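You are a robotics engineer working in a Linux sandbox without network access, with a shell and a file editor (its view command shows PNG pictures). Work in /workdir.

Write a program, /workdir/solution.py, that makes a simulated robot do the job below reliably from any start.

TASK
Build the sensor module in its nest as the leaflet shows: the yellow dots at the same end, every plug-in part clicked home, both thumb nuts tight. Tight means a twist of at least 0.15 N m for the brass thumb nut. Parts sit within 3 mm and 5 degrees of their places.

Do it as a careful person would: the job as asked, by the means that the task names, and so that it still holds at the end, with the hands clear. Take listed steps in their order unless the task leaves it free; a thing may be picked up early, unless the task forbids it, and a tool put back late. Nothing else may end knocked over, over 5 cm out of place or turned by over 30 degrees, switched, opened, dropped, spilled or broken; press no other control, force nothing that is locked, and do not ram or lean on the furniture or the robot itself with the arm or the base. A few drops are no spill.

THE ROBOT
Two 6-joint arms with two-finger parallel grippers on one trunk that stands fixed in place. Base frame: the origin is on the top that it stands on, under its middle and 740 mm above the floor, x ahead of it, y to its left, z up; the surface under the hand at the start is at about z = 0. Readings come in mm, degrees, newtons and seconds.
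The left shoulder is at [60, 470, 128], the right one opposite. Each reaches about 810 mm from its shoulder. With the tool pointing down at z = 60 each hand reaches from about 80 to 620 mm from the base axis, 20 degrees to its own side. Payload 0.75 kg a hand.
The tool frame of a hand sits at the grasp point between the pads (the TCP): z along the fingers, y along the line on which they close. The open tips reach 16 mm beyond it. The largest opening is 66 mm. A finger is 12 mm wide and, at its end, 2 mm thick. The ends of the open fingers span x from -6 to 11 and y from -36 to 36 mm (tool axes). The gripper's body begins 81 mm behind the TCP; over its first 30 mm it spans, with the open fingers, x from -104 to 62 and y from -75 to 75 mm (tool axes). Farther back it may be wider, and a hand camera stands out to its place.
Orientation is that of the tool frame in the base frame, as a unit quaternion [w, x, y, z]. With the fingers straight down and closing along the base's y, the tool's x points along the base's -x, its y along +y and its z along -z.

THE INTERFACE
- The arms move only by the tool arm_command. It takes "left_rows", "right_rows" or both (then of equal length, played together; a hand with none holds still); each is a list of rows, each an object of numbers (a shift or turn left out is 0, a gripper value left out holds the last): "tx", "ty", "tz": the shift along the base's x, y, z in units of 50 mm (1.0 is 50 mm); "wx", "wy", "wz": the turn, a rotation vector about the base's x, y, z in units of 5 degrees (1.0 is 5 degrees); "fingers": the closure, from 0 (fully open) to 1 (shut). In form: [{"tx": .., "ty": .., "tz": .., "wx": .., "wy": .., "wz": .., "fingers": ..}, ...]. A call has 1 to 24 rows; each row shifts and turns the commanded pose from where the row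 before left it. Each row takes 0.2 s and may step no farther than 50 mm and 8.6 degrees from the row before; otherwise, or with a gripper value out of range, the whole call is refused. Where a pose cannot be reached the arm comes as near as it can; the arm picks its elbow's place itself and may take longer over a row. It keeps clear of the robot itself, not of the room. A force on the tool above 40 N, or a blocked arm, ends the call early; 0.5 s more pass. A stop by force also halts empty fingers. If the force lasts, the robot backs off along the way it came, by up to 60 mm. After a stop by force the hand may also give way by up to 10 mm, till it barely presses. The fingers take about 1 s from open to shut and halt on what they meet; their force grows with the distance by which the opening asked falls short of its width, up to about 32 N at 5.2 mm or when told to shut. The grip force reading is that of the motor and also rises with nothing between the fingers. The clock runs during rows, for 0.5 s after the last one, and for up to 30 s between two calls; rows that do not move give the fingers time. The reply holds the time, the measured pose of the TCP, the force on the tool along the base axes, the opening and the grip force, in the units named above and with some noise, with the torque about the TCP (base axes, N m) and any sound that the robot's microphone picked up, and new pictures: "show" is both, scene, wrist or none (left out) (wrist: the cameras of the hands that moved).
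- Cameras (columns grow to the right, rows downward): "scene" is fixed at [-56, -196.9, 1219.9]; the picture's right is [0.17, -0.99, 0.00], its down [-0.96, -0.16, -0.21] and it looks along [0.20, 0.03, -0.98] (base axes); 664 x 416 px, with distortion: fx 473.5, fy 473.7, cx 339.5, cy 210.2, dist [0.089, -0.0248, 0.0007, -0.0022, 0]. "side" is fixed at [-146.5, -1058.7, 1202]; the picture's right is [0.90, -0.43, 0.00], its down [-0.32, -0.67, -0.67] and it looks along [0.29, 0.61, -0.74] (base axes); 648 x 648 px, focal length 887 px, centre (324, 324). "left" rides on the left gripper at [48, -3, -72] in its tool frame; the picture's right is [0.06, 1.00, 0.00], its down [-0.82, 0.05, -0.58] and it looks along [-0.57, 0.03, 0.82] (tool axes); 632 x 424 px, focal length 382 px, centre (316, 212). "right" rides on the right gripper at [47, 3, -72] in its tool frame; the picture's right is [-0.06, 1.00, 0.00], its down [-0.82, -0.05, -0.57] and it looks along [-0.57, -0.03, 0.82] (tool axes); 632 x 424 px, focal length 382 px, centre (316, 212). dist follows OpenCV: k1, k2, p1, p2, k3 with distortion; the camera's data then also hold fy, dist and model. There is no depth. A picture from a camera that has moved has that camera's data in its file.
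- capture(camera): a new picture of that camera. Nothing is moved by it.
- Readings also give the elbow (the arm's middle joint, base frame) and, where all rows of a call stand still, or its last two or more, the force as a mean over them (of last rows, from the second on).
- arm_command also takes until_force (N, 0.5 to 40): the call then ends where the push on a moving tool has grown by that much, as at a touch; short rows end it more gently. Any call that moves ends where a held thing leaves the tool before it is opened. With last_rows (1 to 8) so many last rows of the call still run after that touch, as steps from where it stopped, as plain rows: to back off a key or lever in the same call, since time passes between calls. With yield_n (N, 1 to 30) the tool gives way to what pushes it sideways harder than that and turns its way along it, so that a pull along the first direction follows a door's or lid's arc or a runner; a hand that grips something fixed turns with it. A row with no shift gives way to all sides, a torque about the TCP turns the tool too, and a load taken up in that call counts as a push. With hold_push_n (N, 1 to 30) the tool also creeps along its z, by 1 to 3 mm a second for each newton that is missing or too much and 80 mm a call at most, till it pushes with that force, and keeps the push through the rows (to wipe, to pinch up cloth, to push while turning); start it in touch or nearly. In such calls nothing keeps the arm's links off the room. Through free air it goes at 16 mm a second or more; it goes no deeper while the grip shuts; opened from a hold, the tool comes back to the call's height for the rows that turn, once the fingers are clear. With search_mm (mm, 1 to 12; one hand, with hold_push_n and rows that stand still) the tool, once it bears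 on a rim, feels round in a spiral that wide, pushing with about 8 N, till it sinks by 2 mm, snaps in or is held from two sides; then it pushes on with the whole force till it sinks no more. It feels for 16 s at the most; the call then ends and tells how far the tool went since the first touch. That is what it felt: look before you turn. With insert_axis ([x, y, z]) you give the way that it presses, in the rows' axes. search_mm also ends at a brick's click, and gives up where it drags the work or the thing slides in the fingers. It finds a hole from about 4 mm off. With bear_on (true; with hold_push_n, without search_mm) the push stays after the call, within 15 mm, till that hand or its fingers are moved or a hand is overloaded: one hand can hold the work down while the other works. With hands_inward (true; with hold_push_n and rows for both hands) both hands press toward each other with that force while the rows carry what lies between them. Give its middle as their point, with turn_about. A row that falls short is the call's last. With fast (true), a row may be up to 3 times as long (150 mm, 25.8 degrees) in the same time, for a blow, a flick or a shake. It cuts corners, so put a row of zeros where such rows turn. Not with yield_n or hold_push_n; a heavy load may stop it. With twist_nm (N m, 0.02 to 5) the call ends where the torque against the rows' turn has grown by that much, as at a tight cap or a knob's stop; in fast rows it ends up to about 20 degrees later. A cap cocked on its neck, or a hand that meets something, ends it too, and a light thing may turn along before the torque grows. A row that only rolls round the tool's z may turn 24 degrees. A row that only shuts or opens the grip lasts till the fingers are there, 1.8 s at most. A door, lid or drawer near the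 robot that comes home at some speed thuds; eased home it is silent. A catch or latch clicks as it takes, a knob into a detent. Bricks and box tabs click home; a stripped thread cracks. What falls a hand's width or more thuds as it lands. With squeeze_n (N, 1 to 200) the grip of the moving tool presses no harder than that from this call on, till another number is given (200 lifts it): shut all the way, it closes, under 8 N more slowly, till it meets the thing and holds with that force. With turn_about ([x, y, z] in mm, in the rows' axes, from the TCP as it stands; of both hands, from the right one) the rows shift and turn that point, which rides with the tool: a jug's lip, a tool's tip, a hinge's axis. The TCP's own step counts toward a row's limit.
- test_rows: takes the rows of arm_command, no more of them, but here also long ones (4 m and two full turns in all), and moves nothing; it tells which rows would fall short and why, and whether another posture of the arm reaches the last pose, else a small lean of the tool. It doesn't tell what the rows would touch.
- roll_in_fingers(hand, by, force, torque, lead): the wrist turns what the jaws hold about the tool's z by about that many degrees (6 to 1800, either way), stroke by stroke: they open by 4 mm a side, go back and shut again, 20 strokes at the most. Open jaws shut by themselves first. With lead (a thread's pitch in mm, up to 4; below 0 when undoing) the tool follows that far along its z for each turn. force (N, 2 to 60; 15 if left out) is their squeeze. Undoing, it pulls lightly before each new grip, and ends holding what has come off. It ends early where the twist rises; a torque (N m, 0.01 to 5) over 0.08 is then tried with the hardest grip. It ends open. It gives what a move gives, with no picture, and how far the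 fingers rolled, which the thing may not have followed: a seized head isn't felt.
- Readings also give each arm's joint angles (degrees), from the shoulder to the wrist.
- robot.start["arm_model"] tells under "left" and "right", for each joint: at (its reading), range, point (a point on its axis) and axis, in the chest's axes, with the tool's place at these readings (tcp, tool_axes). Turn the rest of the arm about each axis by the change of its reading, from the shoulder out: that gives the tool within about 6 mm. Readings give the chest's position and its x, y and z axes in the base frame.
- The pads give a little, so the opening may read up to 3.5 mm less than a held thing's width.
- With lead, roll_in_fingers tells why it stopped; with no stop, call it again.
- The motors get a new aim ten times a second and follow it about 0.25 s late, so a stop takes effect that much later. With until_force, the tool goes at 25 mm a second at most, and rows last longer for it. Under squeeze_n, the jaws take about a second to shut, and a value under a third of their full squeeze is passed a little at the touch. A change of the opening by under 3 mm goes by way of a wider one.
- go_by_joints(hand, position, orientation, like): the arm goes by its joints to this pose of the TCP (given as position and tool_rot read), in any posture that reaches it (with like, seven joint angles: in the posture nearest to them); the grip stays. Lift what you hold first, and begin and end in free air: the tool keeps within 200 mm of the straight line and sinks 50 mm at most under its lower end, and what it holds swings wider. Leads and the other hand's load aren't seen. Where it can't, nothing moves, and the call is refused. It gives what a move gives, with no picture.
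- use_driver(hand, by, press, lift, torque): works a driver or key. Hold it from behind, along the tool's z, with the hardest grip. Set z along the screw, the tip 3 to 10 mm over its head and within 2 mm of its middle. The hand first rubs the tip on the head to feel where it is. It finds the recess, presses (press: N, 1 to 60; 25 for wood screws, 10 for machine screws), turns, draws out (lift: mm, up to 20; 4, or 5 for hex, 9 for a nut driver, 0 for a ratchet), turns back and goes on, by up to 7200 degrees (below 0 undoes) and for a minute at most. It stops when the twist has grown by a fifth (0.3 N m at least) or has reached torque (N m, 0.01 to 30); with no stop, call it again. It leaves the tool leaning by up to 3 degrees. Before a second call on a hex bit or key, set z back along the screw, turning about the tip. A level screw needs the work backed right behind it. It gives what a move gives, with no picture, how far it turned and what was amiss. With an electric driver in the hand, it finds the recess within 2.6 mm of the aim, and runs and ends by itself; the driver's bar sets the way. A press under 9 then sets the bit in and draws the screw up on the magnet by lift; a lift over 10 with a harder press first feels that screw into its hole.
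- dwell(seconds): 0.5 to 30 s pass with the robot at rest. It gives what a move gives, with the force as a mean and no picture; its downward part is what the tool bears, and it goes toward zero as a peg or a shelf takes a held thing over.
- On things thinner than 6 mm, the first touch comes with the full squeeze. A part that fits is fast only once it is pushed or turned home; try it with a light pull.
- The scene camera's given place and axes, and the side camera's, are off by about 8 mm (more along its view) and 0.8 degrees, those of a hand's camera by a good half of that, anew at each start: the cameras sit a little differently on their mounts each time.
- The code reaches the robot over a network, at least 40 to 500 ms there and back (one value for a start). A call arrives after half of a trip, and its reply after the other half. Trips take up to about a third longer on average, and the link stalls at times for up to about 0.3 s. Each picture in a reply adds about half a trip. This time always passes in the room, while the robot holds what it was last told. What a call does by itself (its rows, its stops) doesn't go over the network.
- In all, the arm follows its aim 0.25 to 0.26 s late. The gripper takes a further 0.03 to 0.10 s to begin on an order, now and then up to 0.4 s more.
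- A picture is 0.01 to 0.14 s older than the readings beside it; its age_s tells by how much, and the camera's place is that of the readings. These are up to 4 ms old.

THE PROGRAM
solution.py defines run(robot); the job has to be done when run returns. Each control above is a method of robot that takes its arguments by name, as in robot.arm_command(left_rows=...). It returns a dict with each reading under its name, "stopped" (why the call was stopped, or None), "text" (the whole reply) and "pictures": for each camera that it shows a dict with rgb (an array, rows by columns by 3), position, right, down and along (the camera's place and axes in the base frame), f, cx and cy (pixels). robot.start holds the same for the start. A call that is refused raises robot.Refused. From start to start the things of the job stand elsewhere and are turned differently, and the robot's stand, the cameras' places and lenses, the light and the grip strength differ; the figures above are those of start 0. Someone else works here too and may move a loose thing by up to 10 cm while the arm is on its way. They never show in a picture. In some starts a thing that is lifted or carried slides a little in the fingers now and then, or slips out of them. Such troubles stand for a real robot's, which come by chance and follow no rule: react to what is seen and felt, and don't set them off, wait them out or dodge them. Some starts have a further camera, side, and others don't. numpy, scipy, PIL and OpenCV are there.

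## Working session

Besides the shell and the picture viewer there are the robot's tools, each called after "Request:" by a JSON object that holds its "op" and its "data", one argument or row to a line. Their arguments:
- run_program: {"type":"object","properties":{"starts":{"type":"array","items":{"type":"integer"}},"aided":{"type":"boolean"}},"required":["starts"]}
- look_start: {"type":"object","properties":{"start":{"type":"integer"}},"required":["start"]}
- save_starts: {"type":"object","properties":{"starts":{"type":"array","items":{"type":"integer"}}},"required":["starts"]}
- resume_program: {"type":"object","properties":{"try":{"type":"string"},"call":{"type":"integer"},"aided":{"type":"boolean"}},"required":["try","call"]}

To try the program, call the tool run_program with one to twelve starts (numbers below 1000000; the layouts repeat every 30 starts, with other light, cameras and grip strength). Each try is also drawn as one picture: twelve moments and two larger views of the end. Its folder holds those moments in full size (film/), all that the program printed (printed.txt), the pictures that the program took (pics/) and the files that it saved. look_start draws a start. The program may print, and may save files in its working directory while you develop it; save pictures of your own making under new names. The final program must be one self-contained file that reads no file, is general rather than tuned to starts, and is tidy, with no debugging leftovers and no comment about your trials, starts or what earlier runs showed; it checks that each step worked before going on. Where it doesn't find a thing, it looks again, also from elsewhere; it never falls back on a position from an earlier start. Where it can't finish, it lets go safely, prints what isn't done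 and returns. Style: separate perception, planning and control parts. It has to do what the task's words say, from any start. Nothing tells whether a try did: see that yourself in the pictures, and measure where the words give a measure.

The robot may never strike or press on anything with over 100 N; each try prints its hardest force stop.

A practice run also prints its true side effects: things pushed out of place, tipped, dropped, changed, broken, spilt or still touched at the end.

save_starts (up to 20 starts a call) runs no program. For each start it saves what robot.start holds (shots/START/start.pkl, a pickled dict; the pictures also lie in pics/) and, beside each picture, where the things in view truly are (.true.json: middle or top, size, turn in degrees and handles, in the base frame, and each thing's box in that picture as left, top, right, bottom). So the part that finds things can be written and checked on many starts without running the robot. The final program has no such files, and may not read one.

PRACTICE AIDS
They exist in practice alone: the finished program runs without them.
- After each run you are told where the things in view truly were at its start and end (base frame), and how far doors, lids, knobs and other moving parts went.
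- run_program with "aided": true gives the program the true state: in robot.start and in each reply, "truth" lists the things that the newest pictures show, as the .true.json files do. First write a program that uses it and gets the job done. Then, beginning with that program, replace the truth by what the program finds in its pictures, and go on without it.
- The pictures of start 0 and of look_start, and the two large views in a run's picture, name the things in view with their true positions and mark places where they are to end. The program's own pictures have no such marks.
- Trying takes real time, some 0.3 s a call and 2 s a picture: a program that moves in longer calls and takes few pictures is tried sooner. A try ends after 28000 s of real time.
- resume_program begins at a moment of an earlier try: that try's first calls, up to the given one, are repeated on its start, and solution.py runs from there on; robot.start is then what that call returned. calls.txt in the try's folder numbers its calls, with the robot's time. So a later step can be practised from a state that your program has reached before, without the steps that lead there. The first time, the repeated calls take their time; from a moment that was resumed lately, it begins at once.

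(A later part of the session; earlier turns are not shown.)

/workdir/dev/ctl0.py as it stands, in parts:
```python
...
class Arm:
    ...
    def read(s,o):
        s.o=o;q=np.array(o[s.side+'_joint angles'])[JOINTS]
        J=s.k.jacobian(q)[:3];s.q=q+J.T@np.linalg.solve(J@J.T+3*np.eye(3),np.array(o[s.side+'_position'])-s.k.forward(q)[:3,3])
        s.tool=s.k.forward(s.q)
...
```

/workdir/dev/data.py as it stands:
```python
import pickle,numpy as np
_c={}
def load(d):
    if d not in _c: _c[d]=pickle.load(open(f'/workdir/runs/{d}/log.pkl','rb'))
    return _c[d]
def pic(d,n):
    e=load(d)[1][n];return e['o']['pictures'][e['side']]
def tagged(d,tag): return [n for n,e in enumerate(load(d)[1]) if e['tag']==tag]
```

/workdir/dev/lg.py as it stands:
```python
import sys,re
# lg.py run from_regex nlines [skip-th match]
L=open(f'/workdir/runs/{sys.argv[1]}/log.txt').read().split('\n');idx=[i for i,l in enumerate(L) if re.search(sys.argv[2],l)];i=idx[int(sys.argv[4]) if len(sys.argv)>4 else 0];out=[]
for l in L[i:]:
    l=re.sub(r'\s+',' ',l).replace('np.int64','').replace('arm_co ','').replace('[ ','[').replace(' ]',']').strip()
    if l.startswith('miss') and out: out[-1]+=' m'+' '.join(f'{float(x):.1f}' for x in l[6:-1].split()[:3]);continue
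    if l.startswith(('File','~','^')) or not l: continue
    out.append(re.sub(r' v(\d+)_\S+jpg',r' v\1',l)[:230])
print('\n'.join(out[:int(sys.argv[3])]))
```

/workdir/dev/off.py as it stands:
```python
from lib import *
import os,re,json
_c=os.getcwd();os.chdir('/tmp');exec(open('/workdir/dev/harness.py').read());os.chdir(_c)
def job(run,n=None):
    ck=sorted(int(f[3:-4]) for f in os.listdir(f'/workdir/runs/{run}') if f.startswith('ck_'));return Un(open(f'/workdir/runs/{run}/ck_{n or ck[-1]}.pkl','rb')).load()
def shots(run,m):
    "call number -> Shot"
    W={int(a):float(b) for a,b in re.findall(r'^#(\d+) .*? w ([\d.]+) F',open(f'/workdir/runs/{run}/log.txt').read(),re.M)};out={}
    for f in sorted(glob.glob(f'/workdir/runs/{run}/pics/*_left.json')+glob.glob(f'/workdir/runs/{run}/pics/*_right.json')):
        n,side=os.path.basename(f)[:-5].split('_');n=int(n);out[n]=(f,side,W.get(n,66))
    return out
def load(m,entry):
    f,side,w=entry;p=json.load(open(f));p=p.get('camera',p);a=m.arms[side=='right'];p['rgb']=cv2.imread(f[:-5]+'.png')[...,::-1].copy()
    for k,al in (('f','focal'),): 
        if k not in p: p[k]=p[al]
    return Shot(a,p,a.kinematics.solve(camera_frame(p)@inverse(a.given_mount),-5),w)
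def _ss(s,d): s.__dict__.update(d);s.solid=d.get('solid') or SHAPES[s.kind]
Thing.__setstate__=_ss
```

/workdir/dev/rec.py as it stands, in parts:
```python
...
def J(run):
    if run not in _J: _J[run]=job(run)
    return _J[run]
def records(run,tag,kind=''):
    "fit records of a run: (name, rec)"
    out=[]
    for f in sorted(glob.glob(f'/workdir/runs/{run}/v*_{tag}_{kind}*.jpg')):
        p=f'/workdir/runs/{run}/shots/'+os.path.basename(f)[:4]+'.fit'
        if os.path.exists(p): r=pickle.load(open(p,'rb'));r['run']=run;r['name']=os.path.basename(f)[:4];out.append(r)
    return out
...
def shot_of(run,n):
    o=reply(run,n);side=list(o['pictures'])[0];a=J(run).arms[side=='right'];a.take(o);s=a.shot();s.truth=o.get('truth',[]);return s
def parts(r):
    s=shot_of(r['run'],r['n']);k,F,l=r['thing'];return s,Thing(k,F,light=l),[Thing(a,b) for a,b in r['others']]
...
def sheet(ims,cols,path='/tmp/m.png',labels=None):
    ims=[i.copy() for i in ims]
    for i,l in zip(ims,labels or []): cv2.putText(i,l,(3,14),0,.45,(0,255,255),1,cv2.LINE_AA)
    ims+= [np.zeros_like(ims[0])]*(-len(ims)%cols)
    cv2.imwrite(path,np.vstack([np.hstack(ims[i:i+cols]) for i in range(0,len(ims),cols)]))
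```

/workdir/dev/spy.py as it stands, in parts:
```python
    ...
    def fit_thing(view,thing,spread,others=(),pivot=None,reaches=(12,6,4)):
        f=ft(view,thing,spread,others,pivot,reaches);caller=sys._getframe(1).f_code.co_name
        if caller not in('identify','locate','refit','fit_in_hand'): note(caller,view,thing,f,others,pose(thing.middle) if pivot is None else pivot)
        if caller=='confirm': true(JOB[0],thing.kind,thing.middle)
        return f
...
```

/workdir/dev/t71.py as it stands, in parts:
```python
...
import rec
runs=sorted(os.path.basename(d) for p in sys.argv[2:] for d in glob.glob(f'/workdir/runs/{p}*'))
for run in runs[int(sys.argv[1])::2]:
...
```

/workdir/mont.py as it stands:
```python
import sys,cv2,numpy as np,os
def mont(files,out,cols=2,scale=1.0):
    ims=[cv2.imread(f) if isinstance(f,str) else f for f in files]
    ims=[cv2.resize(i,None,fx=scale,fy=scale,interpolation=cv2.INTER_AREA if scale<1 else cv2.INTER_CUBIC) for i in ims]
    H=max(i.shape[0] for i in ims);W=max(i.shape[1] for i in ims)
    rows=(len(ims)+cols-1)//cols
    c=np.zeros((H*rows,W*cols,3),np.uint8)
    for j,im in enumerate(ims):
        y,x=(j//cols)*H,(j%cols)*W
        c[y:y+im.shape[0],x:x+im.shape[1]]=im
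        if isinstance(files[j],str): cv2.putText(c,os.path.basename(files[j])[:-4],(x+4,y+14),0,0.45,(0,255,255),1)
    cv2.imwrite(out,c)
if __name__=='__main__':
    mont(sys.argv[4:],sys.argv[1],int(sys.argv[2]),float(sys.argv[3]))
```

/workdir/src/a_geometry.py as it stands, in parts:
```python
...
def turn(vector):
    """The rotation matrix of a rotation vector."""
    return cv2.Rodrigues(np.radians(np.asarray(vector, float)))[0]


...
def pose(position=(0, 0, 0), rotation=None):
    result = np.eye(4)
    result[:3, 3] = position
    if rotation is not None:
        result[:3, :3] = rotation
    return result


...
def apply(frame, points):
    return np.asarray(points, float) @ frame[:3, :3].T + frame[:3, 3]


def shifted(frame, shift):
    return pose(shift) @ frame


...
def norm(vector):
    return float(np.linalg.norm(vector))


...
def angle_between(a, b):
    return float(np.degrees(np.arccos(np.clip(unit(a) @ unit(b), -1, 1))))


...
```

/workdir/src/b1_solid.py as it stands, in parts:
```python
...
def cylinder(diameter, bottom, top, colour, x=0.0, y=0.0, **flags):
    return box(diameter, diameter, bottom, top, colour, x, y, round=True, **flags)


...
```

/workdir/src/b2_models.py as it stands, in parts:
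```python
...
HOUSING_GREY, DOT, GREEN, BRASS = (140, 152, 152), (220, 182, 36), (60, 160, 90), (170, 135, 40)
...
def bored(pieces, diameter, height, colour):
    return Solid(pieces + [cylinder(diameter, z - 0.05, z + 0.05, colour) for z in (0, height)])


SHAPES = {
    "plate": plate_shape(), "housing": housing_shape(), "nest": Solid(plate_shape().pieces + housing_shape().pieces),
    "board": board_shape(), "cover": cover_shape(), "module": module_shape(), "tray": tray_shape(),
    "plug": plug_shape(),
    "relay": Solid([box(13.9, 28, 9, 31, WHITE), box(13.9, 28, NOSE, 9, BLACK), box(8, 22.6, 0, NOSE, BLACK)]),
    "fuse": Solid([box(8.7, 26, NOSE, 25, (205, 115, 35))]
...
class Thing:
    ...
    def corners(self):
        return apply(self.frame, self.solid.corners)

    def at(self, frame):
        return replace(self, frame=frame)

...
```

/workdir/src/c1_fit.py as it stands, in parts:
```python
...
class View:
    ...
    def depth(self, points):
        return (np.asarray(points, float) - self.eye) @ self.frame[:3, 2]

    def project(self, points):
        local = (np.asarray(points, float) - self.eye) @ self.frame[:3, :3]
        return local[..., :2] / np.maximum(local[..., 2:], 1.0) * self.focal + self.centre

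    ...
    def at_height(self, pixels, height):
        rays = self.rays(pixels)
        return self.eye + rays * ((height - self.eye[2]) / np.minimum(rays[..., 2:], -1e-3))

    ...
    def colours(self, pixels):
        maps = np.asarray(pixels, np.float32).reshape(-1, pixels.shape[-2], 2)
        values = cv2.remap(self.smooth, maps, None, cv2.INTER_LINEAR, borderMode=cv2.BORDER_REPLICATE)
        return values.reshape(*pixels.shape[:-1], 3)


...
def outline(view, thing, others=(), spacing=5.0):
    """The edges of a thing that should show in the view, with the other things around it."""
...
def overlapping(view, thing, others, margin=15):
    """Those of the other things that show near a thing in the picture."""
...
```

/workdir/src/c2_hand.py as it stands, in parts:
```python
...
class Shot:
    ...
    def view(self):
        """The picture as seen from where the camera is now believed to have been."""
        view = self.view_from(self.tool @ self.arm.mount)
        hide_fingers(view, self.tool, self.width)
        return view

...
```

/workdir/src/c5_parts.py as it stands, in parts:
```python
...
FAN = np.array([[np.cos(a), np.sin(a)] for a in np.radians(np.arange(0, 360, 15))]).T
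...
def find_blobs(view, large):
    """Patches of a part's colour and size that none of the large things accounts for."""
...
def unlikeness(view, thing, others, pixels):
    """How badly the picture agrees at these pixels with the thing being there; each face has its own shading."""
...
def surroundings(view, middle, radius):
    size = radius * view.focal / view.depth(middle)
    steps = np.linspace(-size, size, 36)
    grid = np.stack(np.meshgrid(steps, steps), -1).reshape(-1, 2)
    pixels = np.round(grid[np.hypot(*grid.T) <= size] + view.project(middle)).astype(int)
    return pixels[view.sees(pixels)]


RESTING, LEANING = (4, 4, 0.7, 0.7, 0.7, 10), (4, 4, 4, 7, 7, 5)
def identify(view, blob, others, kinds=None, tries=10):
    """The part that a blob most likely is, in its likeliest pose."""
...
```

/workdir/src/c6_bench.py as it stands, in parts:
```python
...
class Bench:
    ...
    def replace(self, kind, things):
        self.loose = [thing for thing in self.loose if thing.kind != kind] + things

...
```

```bash
cd /workdir; grep -n '"nut"' -A2 src/b2_models.py; cat src/c5_parts.py; cd dev; python3 - <<'E'
from rec import *
ims=[];L=[]
R=records('030_start7','refit','nut')
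def crop(s,c,half=22,v=None):
    v=v or s.view();p=v.project(np.array([c]))[0];r=int(half*v.focal/v.depth(np.array([c]))[0]);im=v.rgb.clip(0,255).astype(np.uint8)[...,::-1]
    M=np.array([[1,0,r-p[0]],[0,1,r-p[1]]])*150/r
    return cv2.warpAffine(np.ascontiguousarray(im),M,(300,300),flags=cv2.INTER_CUBIC)[::-1,::-1]
for r in R:
    c=apply(r['result'],[0,0,8])
    for n in (r['n']-1,r['n']-2,r['n']):
        s=shot_of('030_start7',n);ims.append(crop(s,c));L.append(f"{n}")
ims=[np.ascontiguousarray(i) for i in ims]
sheet(ims,3,labels=L)
E
```

```text
111:    "nut": bored([cylinder(23.4, 7.7, 14.8, BRASS, gloss=True), cylinder(13.6, 0, 7.7, BRASS, gloss=True),
112-                  cylinder(21, 14.8, 16, BRASS, gloss=True, traced=False)], 6.6, 16, (30, 20, 10)),
113-    "spacer": bored([cylinder(12, 0, SPACER_HEIGHT, WHITE)], 4.5, SPACER_HEIGHT, (50, 55, 60)),
# =============================================================================
# Perception: the small parts
# =============================================================================

KINDS_OF_COLOUR = {"red": ("red card",), "blue": ("blue card",), "green": ("plug",),
                   "warm": ("fuse", "nut", "yellow card"), "white": ("spacer", "relay")}
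ROUND = ("spacer", "nut")
FAN = np.array([[np.cos(a), np.sin(a)] for a in np.radians(np.arange(0, 360, 15))]).T


def resting_turns(kind):
    """The ways in which a part can rest, the steadiest first: its turn, its period in yaw, and the rarity."""
    upright, side, end, head = np.eye(3), turn(Y * 90), turn(X * 90), turn(Y * 180)
    if kind == "spacer":
        return [(upright, 15, 0), (side, 180, 1)]
    if kind == "nut":
        return [(upright, 15, 0), (head, 15, 3), (side, 360, 2), (turn(Y * 51), 360, 2)]
    if kind == "fuse":
        return [(side, 360, 0), (upright, 180, 5), (end, 360, 5), (head, 180, 5)]
    if kind in CARD_COLOURS:
        return [(side, 360, 1), (upright, 180, 0), (end, 360, 3), (head, 180, 3)]
    return [(upright, 180, 0), (side, 360, 1), (end, 360, 1), (head, 180, 3)]


def resting(kind, rotation, x, y, floor):
    """The pose of a part with its middle over a place and its lowest corner on a floor."""
    solid = SHAPES[kind]
    middle = rotation @ solid.middle
    return pose((x - middle[0], y - middle[1], floor - (solid.corners @ rotation[2]).min()), rotation)


def floor_under(point, things):
    return TRAY_TOP if any(t.kind == "tray" and t.distance([*point[:2], 4])[0] < 0 for t in things) else 0.0


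@dataclass
class Blob:
    colour: str
    pixels: np.ndarray
    place: np.ndarray
    floor: float
    range: float


def find_blobs(view, large):
    """Patches of a part's colour and size that none of the large things accounts for."""
    masks, blobs = colour_masks(view.smooth), []
    for colour in KINDS_OF_COLOUR:
        mask = cv2.morphologyEx((masks[colour] & ~view.hidden).astype(np.uint8), cv2.MORPH_OPEN, np.ones((2, 2), np.uint8))
        count, labels, stats, centres = cv2.connectedComponentsWithStats(
            cv2.morphologyEx(mask, cv2.MORPH_CLOSE, np.ones((5, 5), np.uint8)))
        for label in np.flatnonzero(stats[1:, 4] >= 12) + 1:
            floor = floor_under(view.at_height(centres[label], 18.0), large)
            place = view.at_height(centres[label], floor + 10.0)
            scale = view.depth(place) / view.focal
            if not (50 < stats[label, 4] * scale ** 2 < 1900 and stats[label, 2:4].max() * scale < 62):
                continue
            pixels = np.argwhere(labels == label)[:, ::-1]
            if colour == "white" and np.percentile(view.smooth[pixels[:, 1], pixels[:, 0], 0], 90) < 128:
                continue
            hiding = [thing for thing in large if thing.kind not in ("tray", "arm base")]
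            covered = cast(hiding, view.eye, view.rays(pixels[::len(pixels) // 30 + 1]))[3] >= 0
            ring = np.round(view.project(place * [1, 1, 0] + 36 * np.c_[FAN.T, 0 * FAN[0]])).astype(int)
            ring = ring[view.sees(ring)]
            ring = ring[cast(large, view.eye, view.rays(ring))[3] < 0]
            if covered.mean() < 0.6 and (floor > 0 or masks["bench"][ring[:, 1], ring[:, 0]].sum() >= 0.4 * len(ring)):
                whole = view.sees(pixels[:, None] + 2 * CUBE[::2, :2]).all()
                slant = max(angle_between(view.eye - place, Z) - 35, 0)
                blobs.append(Blob(colour, pixels, place, floor, norm(view.eye - place) + 10 * slant + 500 * (not whole)))
    return blobs


def guesses(view, blob, kind):
    """For each way of resting, the poses whose coloured outline is most like the blob: misfit, rarity and thing."""
    solid = SHAPES[kind]
    coloured = np.concatenate([hull for hull, piece in zip(solid.hulls, solid.pieces)
                               if piece.colour == solid.pieces[0].colour])
    extents = (blob.pixels @ FAN).max(0) + 0.5
    for rotation, period, rarity in resting_turns(kind):
        ranked = []
        for yaw in range(0, period, 15):
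            frame = resting(kind, turn(Z * yaw) @ rotation, *blob.place[:2], blob.floor)
            misses = extents - (view.project(apply(frame, coloured)) @ FAN).max(0)
            shift = FAN @ misses * 2 / len(misses)
            middle = apply(frame, solid.middle)
            frame = shifted(frame, view.at_height(view.project(middle) + shift, middle[2]) - middle)
            ranked.append((np.std(misses - shift @ FAN) + 0.3 * abs(misses.mean()), yaw, frame))
        ranked.sort(key=lambda entry: entry[0])
        taken = []
        for miss, yaw, frame in ranked:
            if len(taken) < max(period // 90, 1) and all(abs(wrapped(yaw - other, period)) > 50 for other in taken):
                taken.append(yaw)
                yield miss * view.depth(blob.place) / view.focal, rarity, Thing(kind, frame)


def unlikeness(view, thing, others, pixels):
    """How badly the picture agrees at these pixels with the thing being there; each face has its own shading."""
    _, colour, gloss, owner = cast([thing, *others], view.eye, view.rays(pixels))
    steps = contrast(view.smooth[pixels[:, 1], pixels[:, 0]], colour)
    faces = np.unique((colour / 12).round() @ [1, 32, 1024], return_inverse=True)[1]
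    means = np.stack([np.bincount(faces, step) for step in steps.T], 1) / np.bincount(faces)[:, None]
    leeway = np.where(owner[:, None] == 0, [0.35, 0.3, 0.2, 0.45], [0.25, 0.1, 0.1, 0.1])
    leeway[gloss, 0] = 0.7
    steps -= 0.9 * means[faces].clip(-leeway, leeway)
    return float((np.linalg.norm(steps, axis=1) - 0.08).clip(0, 0.6).mean())


def surroundings(view, middle, radius):
    size = radius * view.focal / view.depth(middle)
    steps = np.linspace(-size, size, 36)
    grid = np.stack(np.meshgrid(steps, steps), -1).reshape(-1, 2)
    pixels = np.round(grid[np.hypot(*grid.T) <= size] + view.project(middle)).astype(int)
    return pixels[view.sees(pixels)]


RESTING, LEANING = (4, 4, 0.7, 0.7, 0.7, 10), (4, 4, 4, 7, 7, 5)


def identify(view, blob, others, kinds=None, tries=10):
    """The part that a blob most likely is, in its likeliest pose."""
    options = sorted((guess for kind in kinds or KINDS_OF_COLOUR[blob.colour] for guess in guesses(view, blob, kind)),
                     key=lambda guess: guess[0] + 0.3 * guess[1])
    others = overlapping(view, options[0][2], others, 30)
    pixels = surroundings(view, blob.place, norm(options[0][2].solid.high - options[0][2].solid.low) / 2 + 1)
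    results = []
    for miss, rarity, thing in options[:tries]:
        if miss < 2 * options[0][0] + 1.5:
            fit = fit_thing(view, thing, RESTING, others, reaches=(6, 4))
            thing = Thing(thing.kind, fit.frame)
            thing.doubt = unlikeness(view, thing, others, pixels) + 0.08 * (1 - fit.support) + 0.01 * rarity
            thing.seen_from = blob.range
            results.append(thing)
    return min(results, key=lambda thing: thing.doubt)


def refit(view, thing, others):
    """A part's exact pose in a near view: resting as it was, or leaning if the picture says so."""
    flat = fit_thing(view, thing, RESTING, others, reaches=(18, 9, 5, 4))
    leaning = fit_thing(view, thing.at(flat.frame), LEANING, others, reaches=(10, 6, 4))
    if leaning.support < flat.support + 0.04 or angle_between(leaning.frame[2, :3], flat.frame[2, :3]) < 3:
        return flat
    sight = thing.middle - view.eye
    sunk = thing.corners[:, 2].min() - thing.at(leaning.frame).corners[:, 2].min()
    leaning.frame = shifted(leaning.frame, sight * max(sunk, 0) / sight[2])
    return leaning
```

View /tmp/m.png

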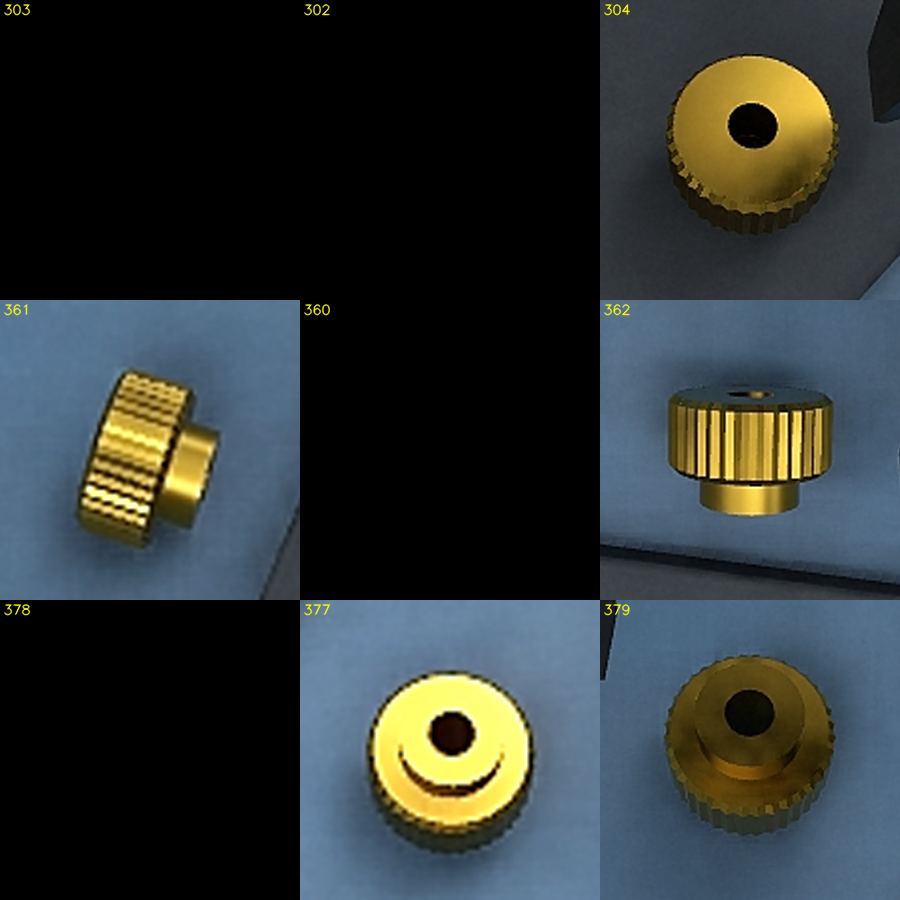

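```bash
cd /workdir; cat src/c1_fit.py | sed -n '/^def contrast/,$p'; sed -n '/^def bored/,/^$/p' src/b1_solid.py src/b2_models.py
```

```text
def contrast(after, before):
    """A colour step as brightness and (weighted) hue terms that don't depend on the lighting."""
    step = np.log((after + 20) / (before + 20))
    brightness = step.mean(-1, keepdims=True)
    return np.concatenate([brightness, 2.5 * (step - brightness)], -1)


@dataclass
class Outline:
    """Points on a thing's visible edges, with the colour step expected across each."""
    points: np.ndarray
    pixels: np.ndarray
    normals: np.ndarray
    steps: np.ndarray
    gloss: np.ndarray
    pieces: np.ndarray


def image_normals(view, points, tangents):
    along = unit(view.project(points + 0.1 * tangents) - view.project(points))
    return along[:, ::-1] * [1, -1]


def outline(view, thing, others=(), spacing=5.0):
    """The edges of a thing that should show in the view, with the other things around it."""
    frame = thing.frame
    points, tangents, pieces = thing.solid.edges(apply(inverse(frame), view.eye), spacing / view.focal)
    world = apply(frame, points)
    pixels = view.project(world)
    keep = view.sees(pixels) & (view.depth(world) > 20)
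    points, pieces, world, pixels = points[keep], pieces[keep], world[keep], pixels[keep]
    normals = image_normals(view, world, tangents[keep] @ frame[:3, :3].T)
    probes = np.concatenate([pixels, pixels + 1.5 * normals, pixels - 1.5 * normals])
    depth, colour, gloss, owner = cast([thing, *others], view.eye, view.rays(probes))
    behind = (owner != 0) & view.backdrop[tuple(np.round(probes).astype(int).T[::-1])]
    colour[behind], gloss[behind] = FINGER, False
    colour, gloss = colour.reshape(3, -1, 3), gloss.reshape(3, -1)
    steps = contrast(colour[1], colour[2])
    gloss = gloss[1] | gloss[2]
    steps[gloss, 0] *= 0.3
    keep = (depth[:len(pixels)] > view.depth(world) - 0.3) & (np.linalg.norm(steps, axis=1) > 0.2)
    return Outline(points[keep], pixels[keep], normals[keep], steps[keep], gloss[keep], pieces[keep])


def edge_candidates(view, line, reach, count=4):
    """For each outline point, the offsets of the best matching edges across it and their quality."""
    offsets = np.arange(-reach - 3, reach + 4)
    tangents = line.normals[:, None, ::-1] * [-1, 1]
    across = line.pixels[:, None] + offsets[:, None] * line.normals[:, None]
    profile = sum(view.colours(across + aside * tangents) for aside in (-1.5, 0, 1.5)) / 3
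    trust = np.ones_like(line.steps)
    trust[line.gloss, 0] = 0.3
    size = np.linalg.norm(line.steps, axis=1, keepdims=True)
    way = line.steps / size
    channel = way[:, :1] * trust[:, :1] / 3 + 2.5 * way[:, 1:]
    signal = np.einsum("nsc,nc->ns", profile, channel / (profile.mean(1) + 20))
    slope = signal[:, 2:] - signal[:, :-2]
    before, at, after = slope[:, 1:-3], slope[:, 2:-2], slope[:, 3:-1]
    steps = contrast(profile[:, 5:-1], profile[:, 1:-5]) * trust[:, None]
    matched = np.einsum("nsc,nc->ns", steps, way).clip(0)
    quality = (matched / (0.6 * size)).clip(0, 1) * (matched / (np.linalg.norm(steps, axis=2) + 0.03)) ** 2
    quality *= (at >= before) & (at > after) & view.sees(across[:, 3:-3])
    quality *= np.sqrt((at / (at.max(1, keepdims=True) + 1e-6)).clip(0, 1) * 0.8 + 0.2)
    place = offsets[3:-3] + (0.5 * (before - after) / np.minimum(before - 2 * at + after, -1e-6)).clip(-1, 1)
    best = np.argsort(-quality, axis=1)[:, :count]
    return np.take_along_axis(place, best, 1), np.take_along_axis(quality, best, 1)


@dataclass
class Fit:
    """A fitted pose, the share of its outline that the picture confirms, and how well it is known."""
    frame: np.ndarray
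    support: float = 0.0
    count: int = 0
    information: np.ndarray = field(default_factory=lambda: np.zeros((6, 6)))


def align(view, trace, frame, spread, pivot, reaches):
    """Moves a pose until the outline that `trace` gives for it lies on the picture's edges.

    `spread` tells how far the pose may be off, as shifts and turns in the frame `pivot`.
    """
    twist, prior = np.zeros(6), np.diag(1 / np.square(np.asarray(spread, float)))
    local = inverse(pivot) @ frame
    fit = Fit(frame)
    for reach in reaches:
        line = trace(pivot @ twist_pose(twist) @ local, max(4.0, reach / 2))
        if len(line.points) < 8:
            return Fit(frame)
        places, quality = edge_candidates(view, line, reach)
        points = apply(local, line.points)

        def offsets(at):
            return ((view.project(apply(pivot @ twist_pose(at), points)) - line.pixels) * line.normals).sum(1)

        jacobian = np.stack([offsets(twist + 0.01 * axis) - offsets(twist) for axis in np.eye(6)], 1) / 0.01
        for width in np.geomspace(reach / 1.5, max(0.8, reach / 6), 7):
            misses = places - offsets(twist)[:, None]
            weights = quality ** 2 * np.exp(-0.5 * (misses / width) ** 2)
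            weights /= weights.sum(1, keepdims=True) + 0.15
            weights /= 4 * max(width, 1.0) ** 2
            information = jacobian.T * weights.sum(1) @ jacobian
            twist = twist + np.linalg.solve(information + prior, jacobian.T @ (weights * misses).sum(1) - prior @ twist)
        near = np.exp(-0.5 * ((places - offsets(twist)[:, None]) / 1.3) ** 2)
        fit = Fit(pivot @ twist_pose(twist) @ local, float((quality * near).max(1).mean()), len(points), information)
    return fit


def overlapping(view, thing, others, margin=15):
    """Those of the other things that show near a thing in the picture."""
    def bounds(of):
        pixels = view.project(of.corners)
        return pixels.min(0), pixels.max(0)

    low, high = bounds(thing)
    return [other for other, (begin, end) in ((other, bounds(other)) for other in others if other is not thing)
            if (begin < high + margin).all() and (end > low - margin).all()]


def fit_thing(view, thing, spread, others=(), pivot=None, reaches=(12, 6, 4)):
    others = overlapping(view, thing, others)
    return align(view, lambda at, spacing: outline(view, thing.at(at), others, spacing), thing.frame,
                 spread, pose(thing.middle) if pivot is None else pivot, reaches)


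def search(view, line, reach, turns=(0,)):
    """The swing about the eye that brings an outline, up to `reach` pixels off, onto the picture."""
    if len(line.points) < 8:
        return np.eye(4)
    shrink = 3
    span = reach // shrink + 1
    small = cv2.resize(view.smooth, None, fx=1 / shrink, fy=1 / shrink, interpolation=cv2.INTER_AREA)
    small = contrast(cv2.GaussianBlur(small, (0, 0), 0.8), 0.0)
    slopes = 3 * np.concatenate(np.gradient(small, axis=(1, 0)), 2)
    slopes[cv2.resize(view.hidden.astype(np.uint8), slopes.shape[1::-1]) > 0] = 0
    pad = 2 * span + 20
    slopes = np.pad(slopes, ((pad, pad), (pad, pad), (0, 0)))
    chosen = slice(None, None, len(line.points) // 250 + 1)
    steps = line.steps[chosen] / (line.steps[chosen] ** 2).sum(1, keepdims=True)
    middle = line.pixels.mean(0)
    best = -1.0, np.zeros(2), 0.0
    for angle in turns:
        spin = turn(Z * angle)[:2, :2]
        cells = np.round(((line.pixels[chosen] - middle) @ spin.T + middle - 1) / shrink).astype(int) + pad
        score = np.zeros((2 * span + 1, 2 * span + 1), np.float32)
        for (u, v), normal, step in zip(cells, line.normals[chosen] @ spin.T, steps):
            window = slopes[v - span:v + span + 1, u - span:u + span + 1]
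            if window.shape[:2] == score.shape:
                score += (window @ np.outer(normal, step).ravel().astype(np.float32)).clip(0, 0.7)
        if score.max() > best[0]:
            best = score.max(), (np.array(np.unravel_index(score.argmax(), score.shape))[::-1] - span) * shrink, angle
    was, now = unit(view.rays(middle)), unit(view.rays(middle + best[1]))
    return pose(view.eye, swing(was, now) @ turn(was * best[2])) @ pose(-view.eye)
def bored(pieces, diameter, height, colour):
    return Solid(pieces + [cylinder(diameter, z - 0.05, z + 0.05, colour) for z in (0, height)])
```

```bash
cd /workdir/dev; cat > t75.py <<'E'
from rec import *
runs=sorted(os.path.basename(d) for p in ('027','029','030') for d in glob.glob(f'/workdir/runs/{p}*'))
for run in runs[int(sys.argv[1])::2]:
  for r in records(run,'refit','nut'):
    s,t,o=parts(r)
    if abs(t.frame[2,2])<.9: continue
    v=s.view();tr=min((x for x in s.truth if 'nut' in x['name']),key=lambda x:norm(np.array(x['centre'])-t.middle))
    t=t.at(r['result']);px=surroundings(v,t.middle,18);out=[]
    for flip in (0,1):
        c=apply(t.frame,[0,0,11]);F=t.frame
        if flip:
            F=t.frame@pose(Z*16,turn(Y*180));c2=apply(F,[0,0,11]);F=shifted(F,v.at_height(v.project(c),c2[2])-c2)
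        f=fit_thing(v,t.at(F),RESTING,o,reaches=(9,5,4));out.append((f.support,unlikeness(v,t.at(f.frame),overlapping(v,t,o,30),px)))
    print(run[1:].replace('_start','/'),tr['tilt'],f"sl{angle_between(v.eye-t.middle,Z):.0f} s{out[0][0]:.2f} {out[1][0]:.2f} u{out[0][1]:.3f} {out[1][1]:.3f}",end=' | ')
E
(python3 t75.py 0 > /tmp/a &  python3 t75.py 1 > /tmp/b; wait); cat /tmp/a /tmp/b
```

```text
27/15 0 sl20 s0.66 0.28 u0.178 0.200 | 27/15 0 sl20 s0.71 0.27 u0.254 0.262 | 27/15 0 sl21 s0.71 0.27 u0.265 0.279 | 27/19 0 sl8 s0.85 0.47 u0.158 0.161 | 27/19 0 sl22 s0.65 0.24 u0.302 0.311 | 27/22 0 sl26 s0.65 0.29 u0.151 0.255 | 27/22 0 sl28 s0.66 0.26 u0.183 0.226 | 27/22 0 sl23 s0.69 0.24 u0.180 0.214 | 29/13 0 sl20 s0.70 0.27 u0.142 0.180 | 29/13 0 sl20 s0.71 0.27 u0.190 0.215 | 29/24 0 sl25 s0.69 0.24 u0.164 0.226 | 29/24 0 sl20 s0.70 0.26 u0.171 0.189 | 29/26 0 sl23 s0.66 0.34 u0.225 0.260 | 29/26 0 sl7 s0.87 0.67 u0.313 0.305 | 29/29 0 sl19 s0.73 0.27 u0.097 0.163 | 29/29 0 sl19 s0.74 0.29 u0.107 0.173 | 29/29 0 sl20 s0.64 0.30 u0.206 0.220 | 30/13 0 sl20 s0.70 0.26 u0.247 0.276 | 30/13 0 sl19 s0.71 0.28 u0.165 0.191 | 30/17 0 sl25 s0.70 0.26 u0.202 0.224 | 30/17 0 sl7 s0.63 0.29 u0.270 0.304 | 30/20 0 sl19 s0.72 0.34 u0.202 0.219 | 30/20 0 sl18 s0.54 0.66 u0.277 0.243 | 30/26 0 sl24 s0.65 0.31 u0.208 0.251 | 30/26 0 sl7 s0.87 0.54 u0.156 0.153 | 30/5 0 sl20 s0.68 0.24 u0.295 0.304 | 30/5 0 sl5 s0.89 0.45 u0.190 0.202 | 30/5 0 sl21 s0.65 0.27 u0.175 0.199 | 30/7 0 sl23 s0.65 0.25 u0.168 0.268 | 30/7 180 sl21 s0.65 0.44 u0.197 0.187 | 27/18 0 sl26 s0.69 0.22 u0.175 0.205 | 27/18 0 sl18 s0.76 0.44 u0.198 0.214 | 27/18 0 sl22 s0.69 0.22 u0.149 0.181 | 27/23 0 sl16 s0.71 0.31 u0.138 0.153 | 27/23 0 sl4 s0.86 0.67 u0.166 0.165 | 29/1 0 sl31 s0.62 0.24 u0.183 0.241 | 29/1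 0 sl21 s0.61 0.22 u0.400 0.401 | 29/1 0 sl23 s0.70 0.28 u0.166 0.197 | 29/20 0 sl18 s0.73 0.29 u0.225 0.241 | 29/20 0 sl3 s0.68 0.89 u0.236 0.220 | 29/20 0 sl22 s0.67 0.27 u0.189 0.220 | 29/25 0 sl30 s0.61 0.25 u0.185 0.247 | 29/25 0 sl6 s0.91 0.50 u0.130 0.144 | 29/27 0 sl24 s0.78 0.27 u0.161 0.192 | 29/27 0 sl23 s0.68 0.30 u0.192 0.232 | 29/27 0 sl21 s0.62 0.30 u0.252 0.276 | 29/3 0 sl20 s0.64 0.32 u0.206 0.225 | 29/3 0 sl39 s0.63 0.23 u0.201 0.254 | 30/16 0 sl20 s0.68 0.24 u0.288 0.305 | 30/16 0 sl20 s0.69 0.25 u0.113 0.140 | 30/16 0 sl23 s0.66 0.28 u0.176 0.209 | 30/21 0 sl24 s0.72 0.32 u0.146 0.208 | 30/21 0 sl8 s0.82 0.50 u0.114 0.145 | 30/21 0 sl23 s0.65 0.25 u0.260 0.275 | 30/6 0 sl20 s0.68 0.26 u0.162 0.213 | 30/6 0 sl21 s0.74 0.26 u0.111 0.199 | 30/6 0 sl22 s0.63 0.29 u0.185 0.207 | 
```

```bash
cd /workdir/dev; cat > t76.py <<'E'
from rec import *
def crop(v,t,o=(),half=19,size=400):
    c=t.middle;p=v.project(np.array([c]))[0];r=half*v.focal/v.depth(np.array([c]))[0];im=v.rgb.clip(0,255).astype(np.uint8)[...,::-1];z=size/2/r
    im=cv2.warpAffine(np.ascontiguousarray(im),np.array([[1,0,r-p[0]],[0,1,r-p[1]]])*z,(size,size),flags=cv2.INTER_CUBIC)
    for q in (outline(v,t,o).pixels-p+r)*z: cv2.circle(im,(int(q[0]),int(q[1])),1,(255,0,255),-1)
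    return np.ascontiguousarray(im[::-1,::-1])
if __name__=='__main__':
    ims=[]
    for r in records('030_start7','refit','nut')+records('030_start20','refit','nut')[:2]+records('029_start3','refit','nut')[1:]:
        s,t,o=parts(r);ims.append(crop(s.view(),t.at(r['result']),o))
    sheet(ims,3)
E
python3 t76.py
```

```text
(no output)
```

View /tmp/m.png

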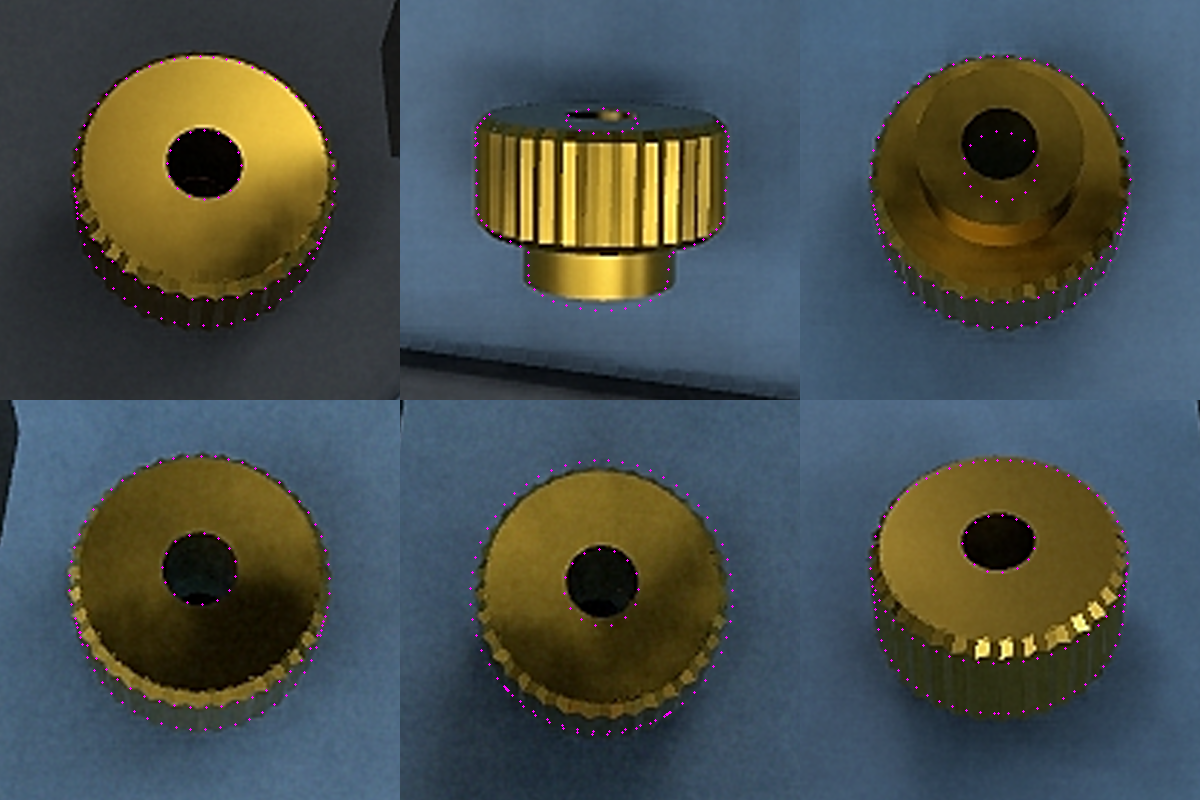

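```bash
cd /workdir/dev; cat > t77.py <<'E'
from rec import *
def bore_height(view,nut):
    hs=np.arange(10,28,.5);disc=np.c_[FAN.T,0*FAN[0]]*2.7
    px=view.project(apply(nut.frame,(disc+hs[:,None,None]*Z).reshape(-1,3)))
    return hs[view.colours(px)[...,:2].reshape(len(hs),-1).mean(1).argmin()]
runs=sorted(os.path.basename(d) for p in ('025','027','029','030') for d in glob.glob(f'/workdir/runs/{p}*'))
for run in runs[int(sys.argv[1])::2]:
  L=open(f'/workdir/runs/{run}/log.txt').read().split('\n');n=0
  for l in L:
    if l.startswith('#'): n=int(l[1:].split()[0])
    m=re.match(r"  inspected nut \('\[(.*?)\] tilt(\d+)",l)
    if m and int(m[2])<15:
        s=shot_of(run,n);v=s.view();p=np.array(m[1].split(),float);B=J(run).bench
        bl=min((b for b in find_blobs(v,B.large) if b.colour=='warm'),key=lambda b:norm(b.place-p),default=None)
        if bl is None: continue
        t=identify(v,bl,B.large,('nut',));tr=min((x for x in s.truth if 'nut' in x['name']),key=lambda x:norm(np.array(x['centre'])-p))
        print(f"{'FLIP ' if tr['tilt']>90 else ''}{angle_between(v.eye-t.middle,Z):.0f}:{bore_height(v,t)}{'' if t.frame[2,2]>.9 else '?'}",end=' ')
E
(python3 t77.py 0 > /tmp/a &  python3 t77.py 1 > /tmp/b; wait); cat /tmp/a /tmp/b
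```

```text
21:16.0 22:16.5 22:16.0 22:16.0 28:16.5 21:16.0 22:16.5 21:16.0 21:16.0 21:16.0 22:16.0 20:16.0 22:16.0 22:16.5 22:16.0 21:16.0 22:16.0 22:16.0 22:16.5 21:15.5 22:16.0 23:16.5 22:16.5 22:16.5 21:16.5 19:16.0 22:16.0 21:16.0 22:16.0 22:16.5 22:16.5 22:16.5 22:16.0 22:16.5 22:16.5 FLIP 21:21.0 21:16.5 22:15.5 22:16.0 21:16.0 20:15.0 22:16.0 22:16.5 22:16.0 22:16.5 22:16.0 21:15.5 22:16.0 22:16.5 19:16.0 29:16.0 22:16.0 22:16.0 21:16.0 21:15.5 22:16.0 22:15.0 21:16.5 22:16.0 22:16.0 22:16.0 22:16.0 20:16.0 22:16.5 
```

```bash
cd /workdir/dev; cat > t78.py <<'E'
from rec import *
import lib
from t76 import crop
S=[]
for run in ('030_start7','029_start3','030_start21','027_start22','030_start5'):
    for r in records(run,'refit','nut'):
        s,t,o=parts(r);v=s.view();F=r['result']
        if run=='030_start7' and r['name']=='v106':
            c=apply(F,[0,0,11]);F=F@pose(Z*16,turn(Y*180));c2=apply(F,[0,0,11]);F=shifted(F,v.at_height(v.project(c),c2[2])-c2)
        S.append((v,F,o))
B=BRASS
for d,lo,top,dc in ((23.4,7.7,14.8,13.6),(23.4,6.2,14.8,13.6),(23.4,6.8,14.8,13.6),(23.7,6.5,14.5,14),(23.7,7,14.5,14),(23.2,6.2,14.8,14)):
    sol=bored([cylinder(d,lo,top,B,gloss=True),cylinder(dc,0,lo,B,gloss=True),cylinder(21,top,16,B,gloss=True,traced=False)],6.6,16,(30,20,10))
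    out=[]
    for v,F,o in S:
        t=Thing('nut',F);t.solid=sol;SHAPES['nut']=sol
        f=fit_thing(v,t,(4,4,4,.7,.7,10),o,reaches=(9,5,4));out.append((f.support,t.at(f.frame).corners[:,2].min()))
    print(d,lo,top,dc,np.array(out).T.round(2)[0],np.array(out).T.round(1)[1])
E
python3 t78.py
```

```text
23.4 7.7 14.8 13.6 [0.65 0.63 0.58 0.64 0.64 0.72 0.82 0.65 0.66 0.65 0.7  0.67 0.89 0.65] [10.9  5.5  3.7 -2.2  2.   8.9  7.5  0.9 10.3  0.6  0.9  0.8  0.3 -0.3]
23.4 6.2 14.8 13.6 [0.69 0.55 0.63 0.66 0.72 0.71 0.81 0.66 0.72 0.72 0.72 0.68 0.89 0.67] [10.5  3.7  2.2 -2.3  1.1  8.3  7.5  0.6  9.4  0.2  0.7  0.8  0.3 -0.3]
23.4 6.8 14.8 13.6 [0.67 0.61 0.61 0.65 0.7  0.72 0.82 0.66 0.67 0.69 0.72 0.68 0.89 0.66] [10.7  4.3  2.8 -2.2  1.5  8.5  7.5  0.8  9.9  0.5  0.8  0.8  0.3 -0.2]
23.7 6.5 14.5 14 [0.66 0.61 0.62 0.66 0.68 0.73 0.82 0.66 0.69 0.7  0.72 0.68 0.9  0.67] [ 9.8  3.   1.4 -3.2  0.7  7.6  6.3 -0.2  9.1 -0.3 -0.1 -0.1 -0.7 -1.1]
23.7 7 14.5 14 [0.65 0.66 0.61 0.66 0.64 0.72 0.82 0.65 0.68 0.68 0.71 0.67 0.9  0.67] [10.   3.5  1.9 -3.1  1.   7.8  6.3 -0.1  9.3 -0.2 -0.1 -0.1 -0.7 -1.2]
23.2 6.2 14.8 14 [0.7  0.56 0.63 0.66 0.71 0.7  0.81 0.66 0.72 0.72 0.72 0.68 0.89 0.67] [11.2  4.8  3.  -1.5  1.7  9.1  8.4  1.5 10.2  1.   1.5  1.5  1.1  0.6]
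```

```bash
cd /workdir; for f in runs/02[579]_start*/log.txt runs/030*/log.txt; do awk -v f=$f '/^#/{last=$0} /^SETBACK.*(left the tool)/{split(last,a,"["); split(a[2],b,"]"); printf "%s at %s", substr(f,6,11), b[1]; w=1} w&&/TRUE/{t=$0} w&&/^  plan/{print " ->" t; w=0}' $f; done | sed 's/  */ /g'; python3 dev/lg.py 030_start16 'left the tool' 14 | cut -c1-150;  sed -n '/^def nest_shape/,/^$/p;/^def housing/,/^$/p;/^def cover_shape/,/^$/p;/"plate"/,+3p;/"module"/p' src/b2_models.py
```

```text
025_start10 at 472.5 172.7 131. -> TRUE [501.0, 208.0, 8.0] tilt 0 yaw 101.0 [0.0, 16.0]
025_start2/ at 283.7 -9.6 121.9 -> TRUE [231.0, 113.0, 6.0] tilt 90 yaw 3.0 [-2.0, 14.0]
027_start22 at 266.7 -241.1 55.6027_start22 at 268.9 -236.5 54.6029_start1/ at 305.3 -45.4 121.6 -> TRUE [462.0, 82.0, 8.0] tilt 0 yaw 147.0 [0.0, 16.0]
029_start1/ at 213.4 -23.3 65.7 -> TRUE [364.0, -74.0, 8.0] tilt 0 yaw 108.0 [0.0, 16.0]
029_start13 at 271.6 -45.2 59.1029_start20 at 214.5 -287.6 58.2030_start16 at 277. 140.2 55.1 -> TRUE [422.0, 243.0, 8.0] tilt 0 yaw 96.0 [0.0, 16.0]
030_start17 at 266.7 -237.5 57.3030_start28 at 270.9 -286.8 127.5030_start7/ at 444.7 380.9 124.2 -> TRUE [456.0, 465.0, 8.0] tilt 180 yaw 50.0 [0.0, 16.0]
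#377 t983.8 l r22 [277. 140.2 55.1] w 22.5 F [-1. -3. 1.] Mz -0.06 stopped in row 22 (left hand): the held thing left the tool; the commanded pose is 
SETBACK the left arm stopped: stopped in row 22 (left hand): the held thing left the tool; the commanded pose is now the measured one
#378 t985.0 l r1 [277.9 141.4 55.1] w 30.2 F [2. -4. 1.]
#379 t986.9 l r5 [277.6 142.6 118.6] w 30.2 F [0. -1. -7.]
#380 t988.0 go_by_ l r0 [277.4 142.5 119.4] w 30.2 F [-2. 4. -2.]
#381 t990.3 l r7 [275.7 138.7 98.7] w 34.2 F [2. -1. 6.]
fit sight module sup0.34 n401 [0.1 -0.8 0.5 0.3 -0.5 -0.8] v103
#382 t991.9 l r2 [274.8 137.5 74.6] w 34.2 F [1. -1. 6.] m-0.2 0.2 -0.1
#383 t993.2 l r2 [275.5 137.8 55.5] w 34.2 F [0. -2. 6.] m0.8 0.5 0.8
#384 t994.5 l r2 [274.5 137.3 53.8] w 34.2 F [6. -8. -6.] m-0.2 -0.1 -0.9
#385 t996.8 l r6 [275.2 135.2 57.1] w 22.7 F [-3. 8. 4.]
#386 t998.4 l r7 {'twist_nm': 0.15} [275.1 135.1 57.1] w 22.5 F [-2. 4. 0.] stopped in row 3 (left hand): the torque grew by the amount asked; the com
#387 t1001.8 l r9 [274.8 135. 57.] w 22.9 F [1. -3. 1.]
#388 t1006.6 l r10 [274.9 135.6 57.2] w 22.9 F [-1. 2. 0.]
def housing_shape():
    top = HOUSING_TOP
    pieces = [box(194.4, 56.6, PLATE_TOP, top, HOUSING_GREY), box(296, 41.2, PLATE_TOP, top - 0.01, HOUSING_GREY),
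              box(194.4, 56.5, top, top + 0.05, (55, 55, 55)), box(189, 51.1, top, top + 0.1, HOUSING_GREY),
              cylinder(14.7, top, top + 0.05, DOT, -111.1)]
    pieces += [cylinder(3.9, top, POST_TOP, (75, 85, 90), x, y) for x, y in POSTS]
    pieces += [cylinder(5.8, top, STUD_TOP, (70, 75, 80), x, gloss=True) for x in STUDS]
    pieces += [box(17, 17, top - 19, top - 3, STEEL, x, -37.5, gloss=True, traced=False) for x in (46, 77)]
    return Solid(pieces)

def cover_shape():
    ears = box(296.5, 40.3, 0, EAR, (108, 128, 142), gloss=True)
    return Solid(hood_pieces() + [ears] + [cylinder(7.5, EAR, EAR + 0.05, BENCH, x) for x in STUDS])

    "plate": plate_shape(), "housing": housing_shape(), "nest": Solid(plate_shape().pieces + housing_shape().pieces),
    "board": board_shape(), "cover": cover_shape(), "module": module_shape(), "tray": tray_shape(),
    "board": board_shape(), "cover": cover_shape(), "module": module_shape(), "tray": tray_shape(),
    "plug": plug_shape(),
    "relay": Solid([box(13.9, 28, 9, 31, WHITE), box(13.9, 28, NOSE, 9, BLACK), box(8, 22.6, 0, NOSE, BLACK)]),
```

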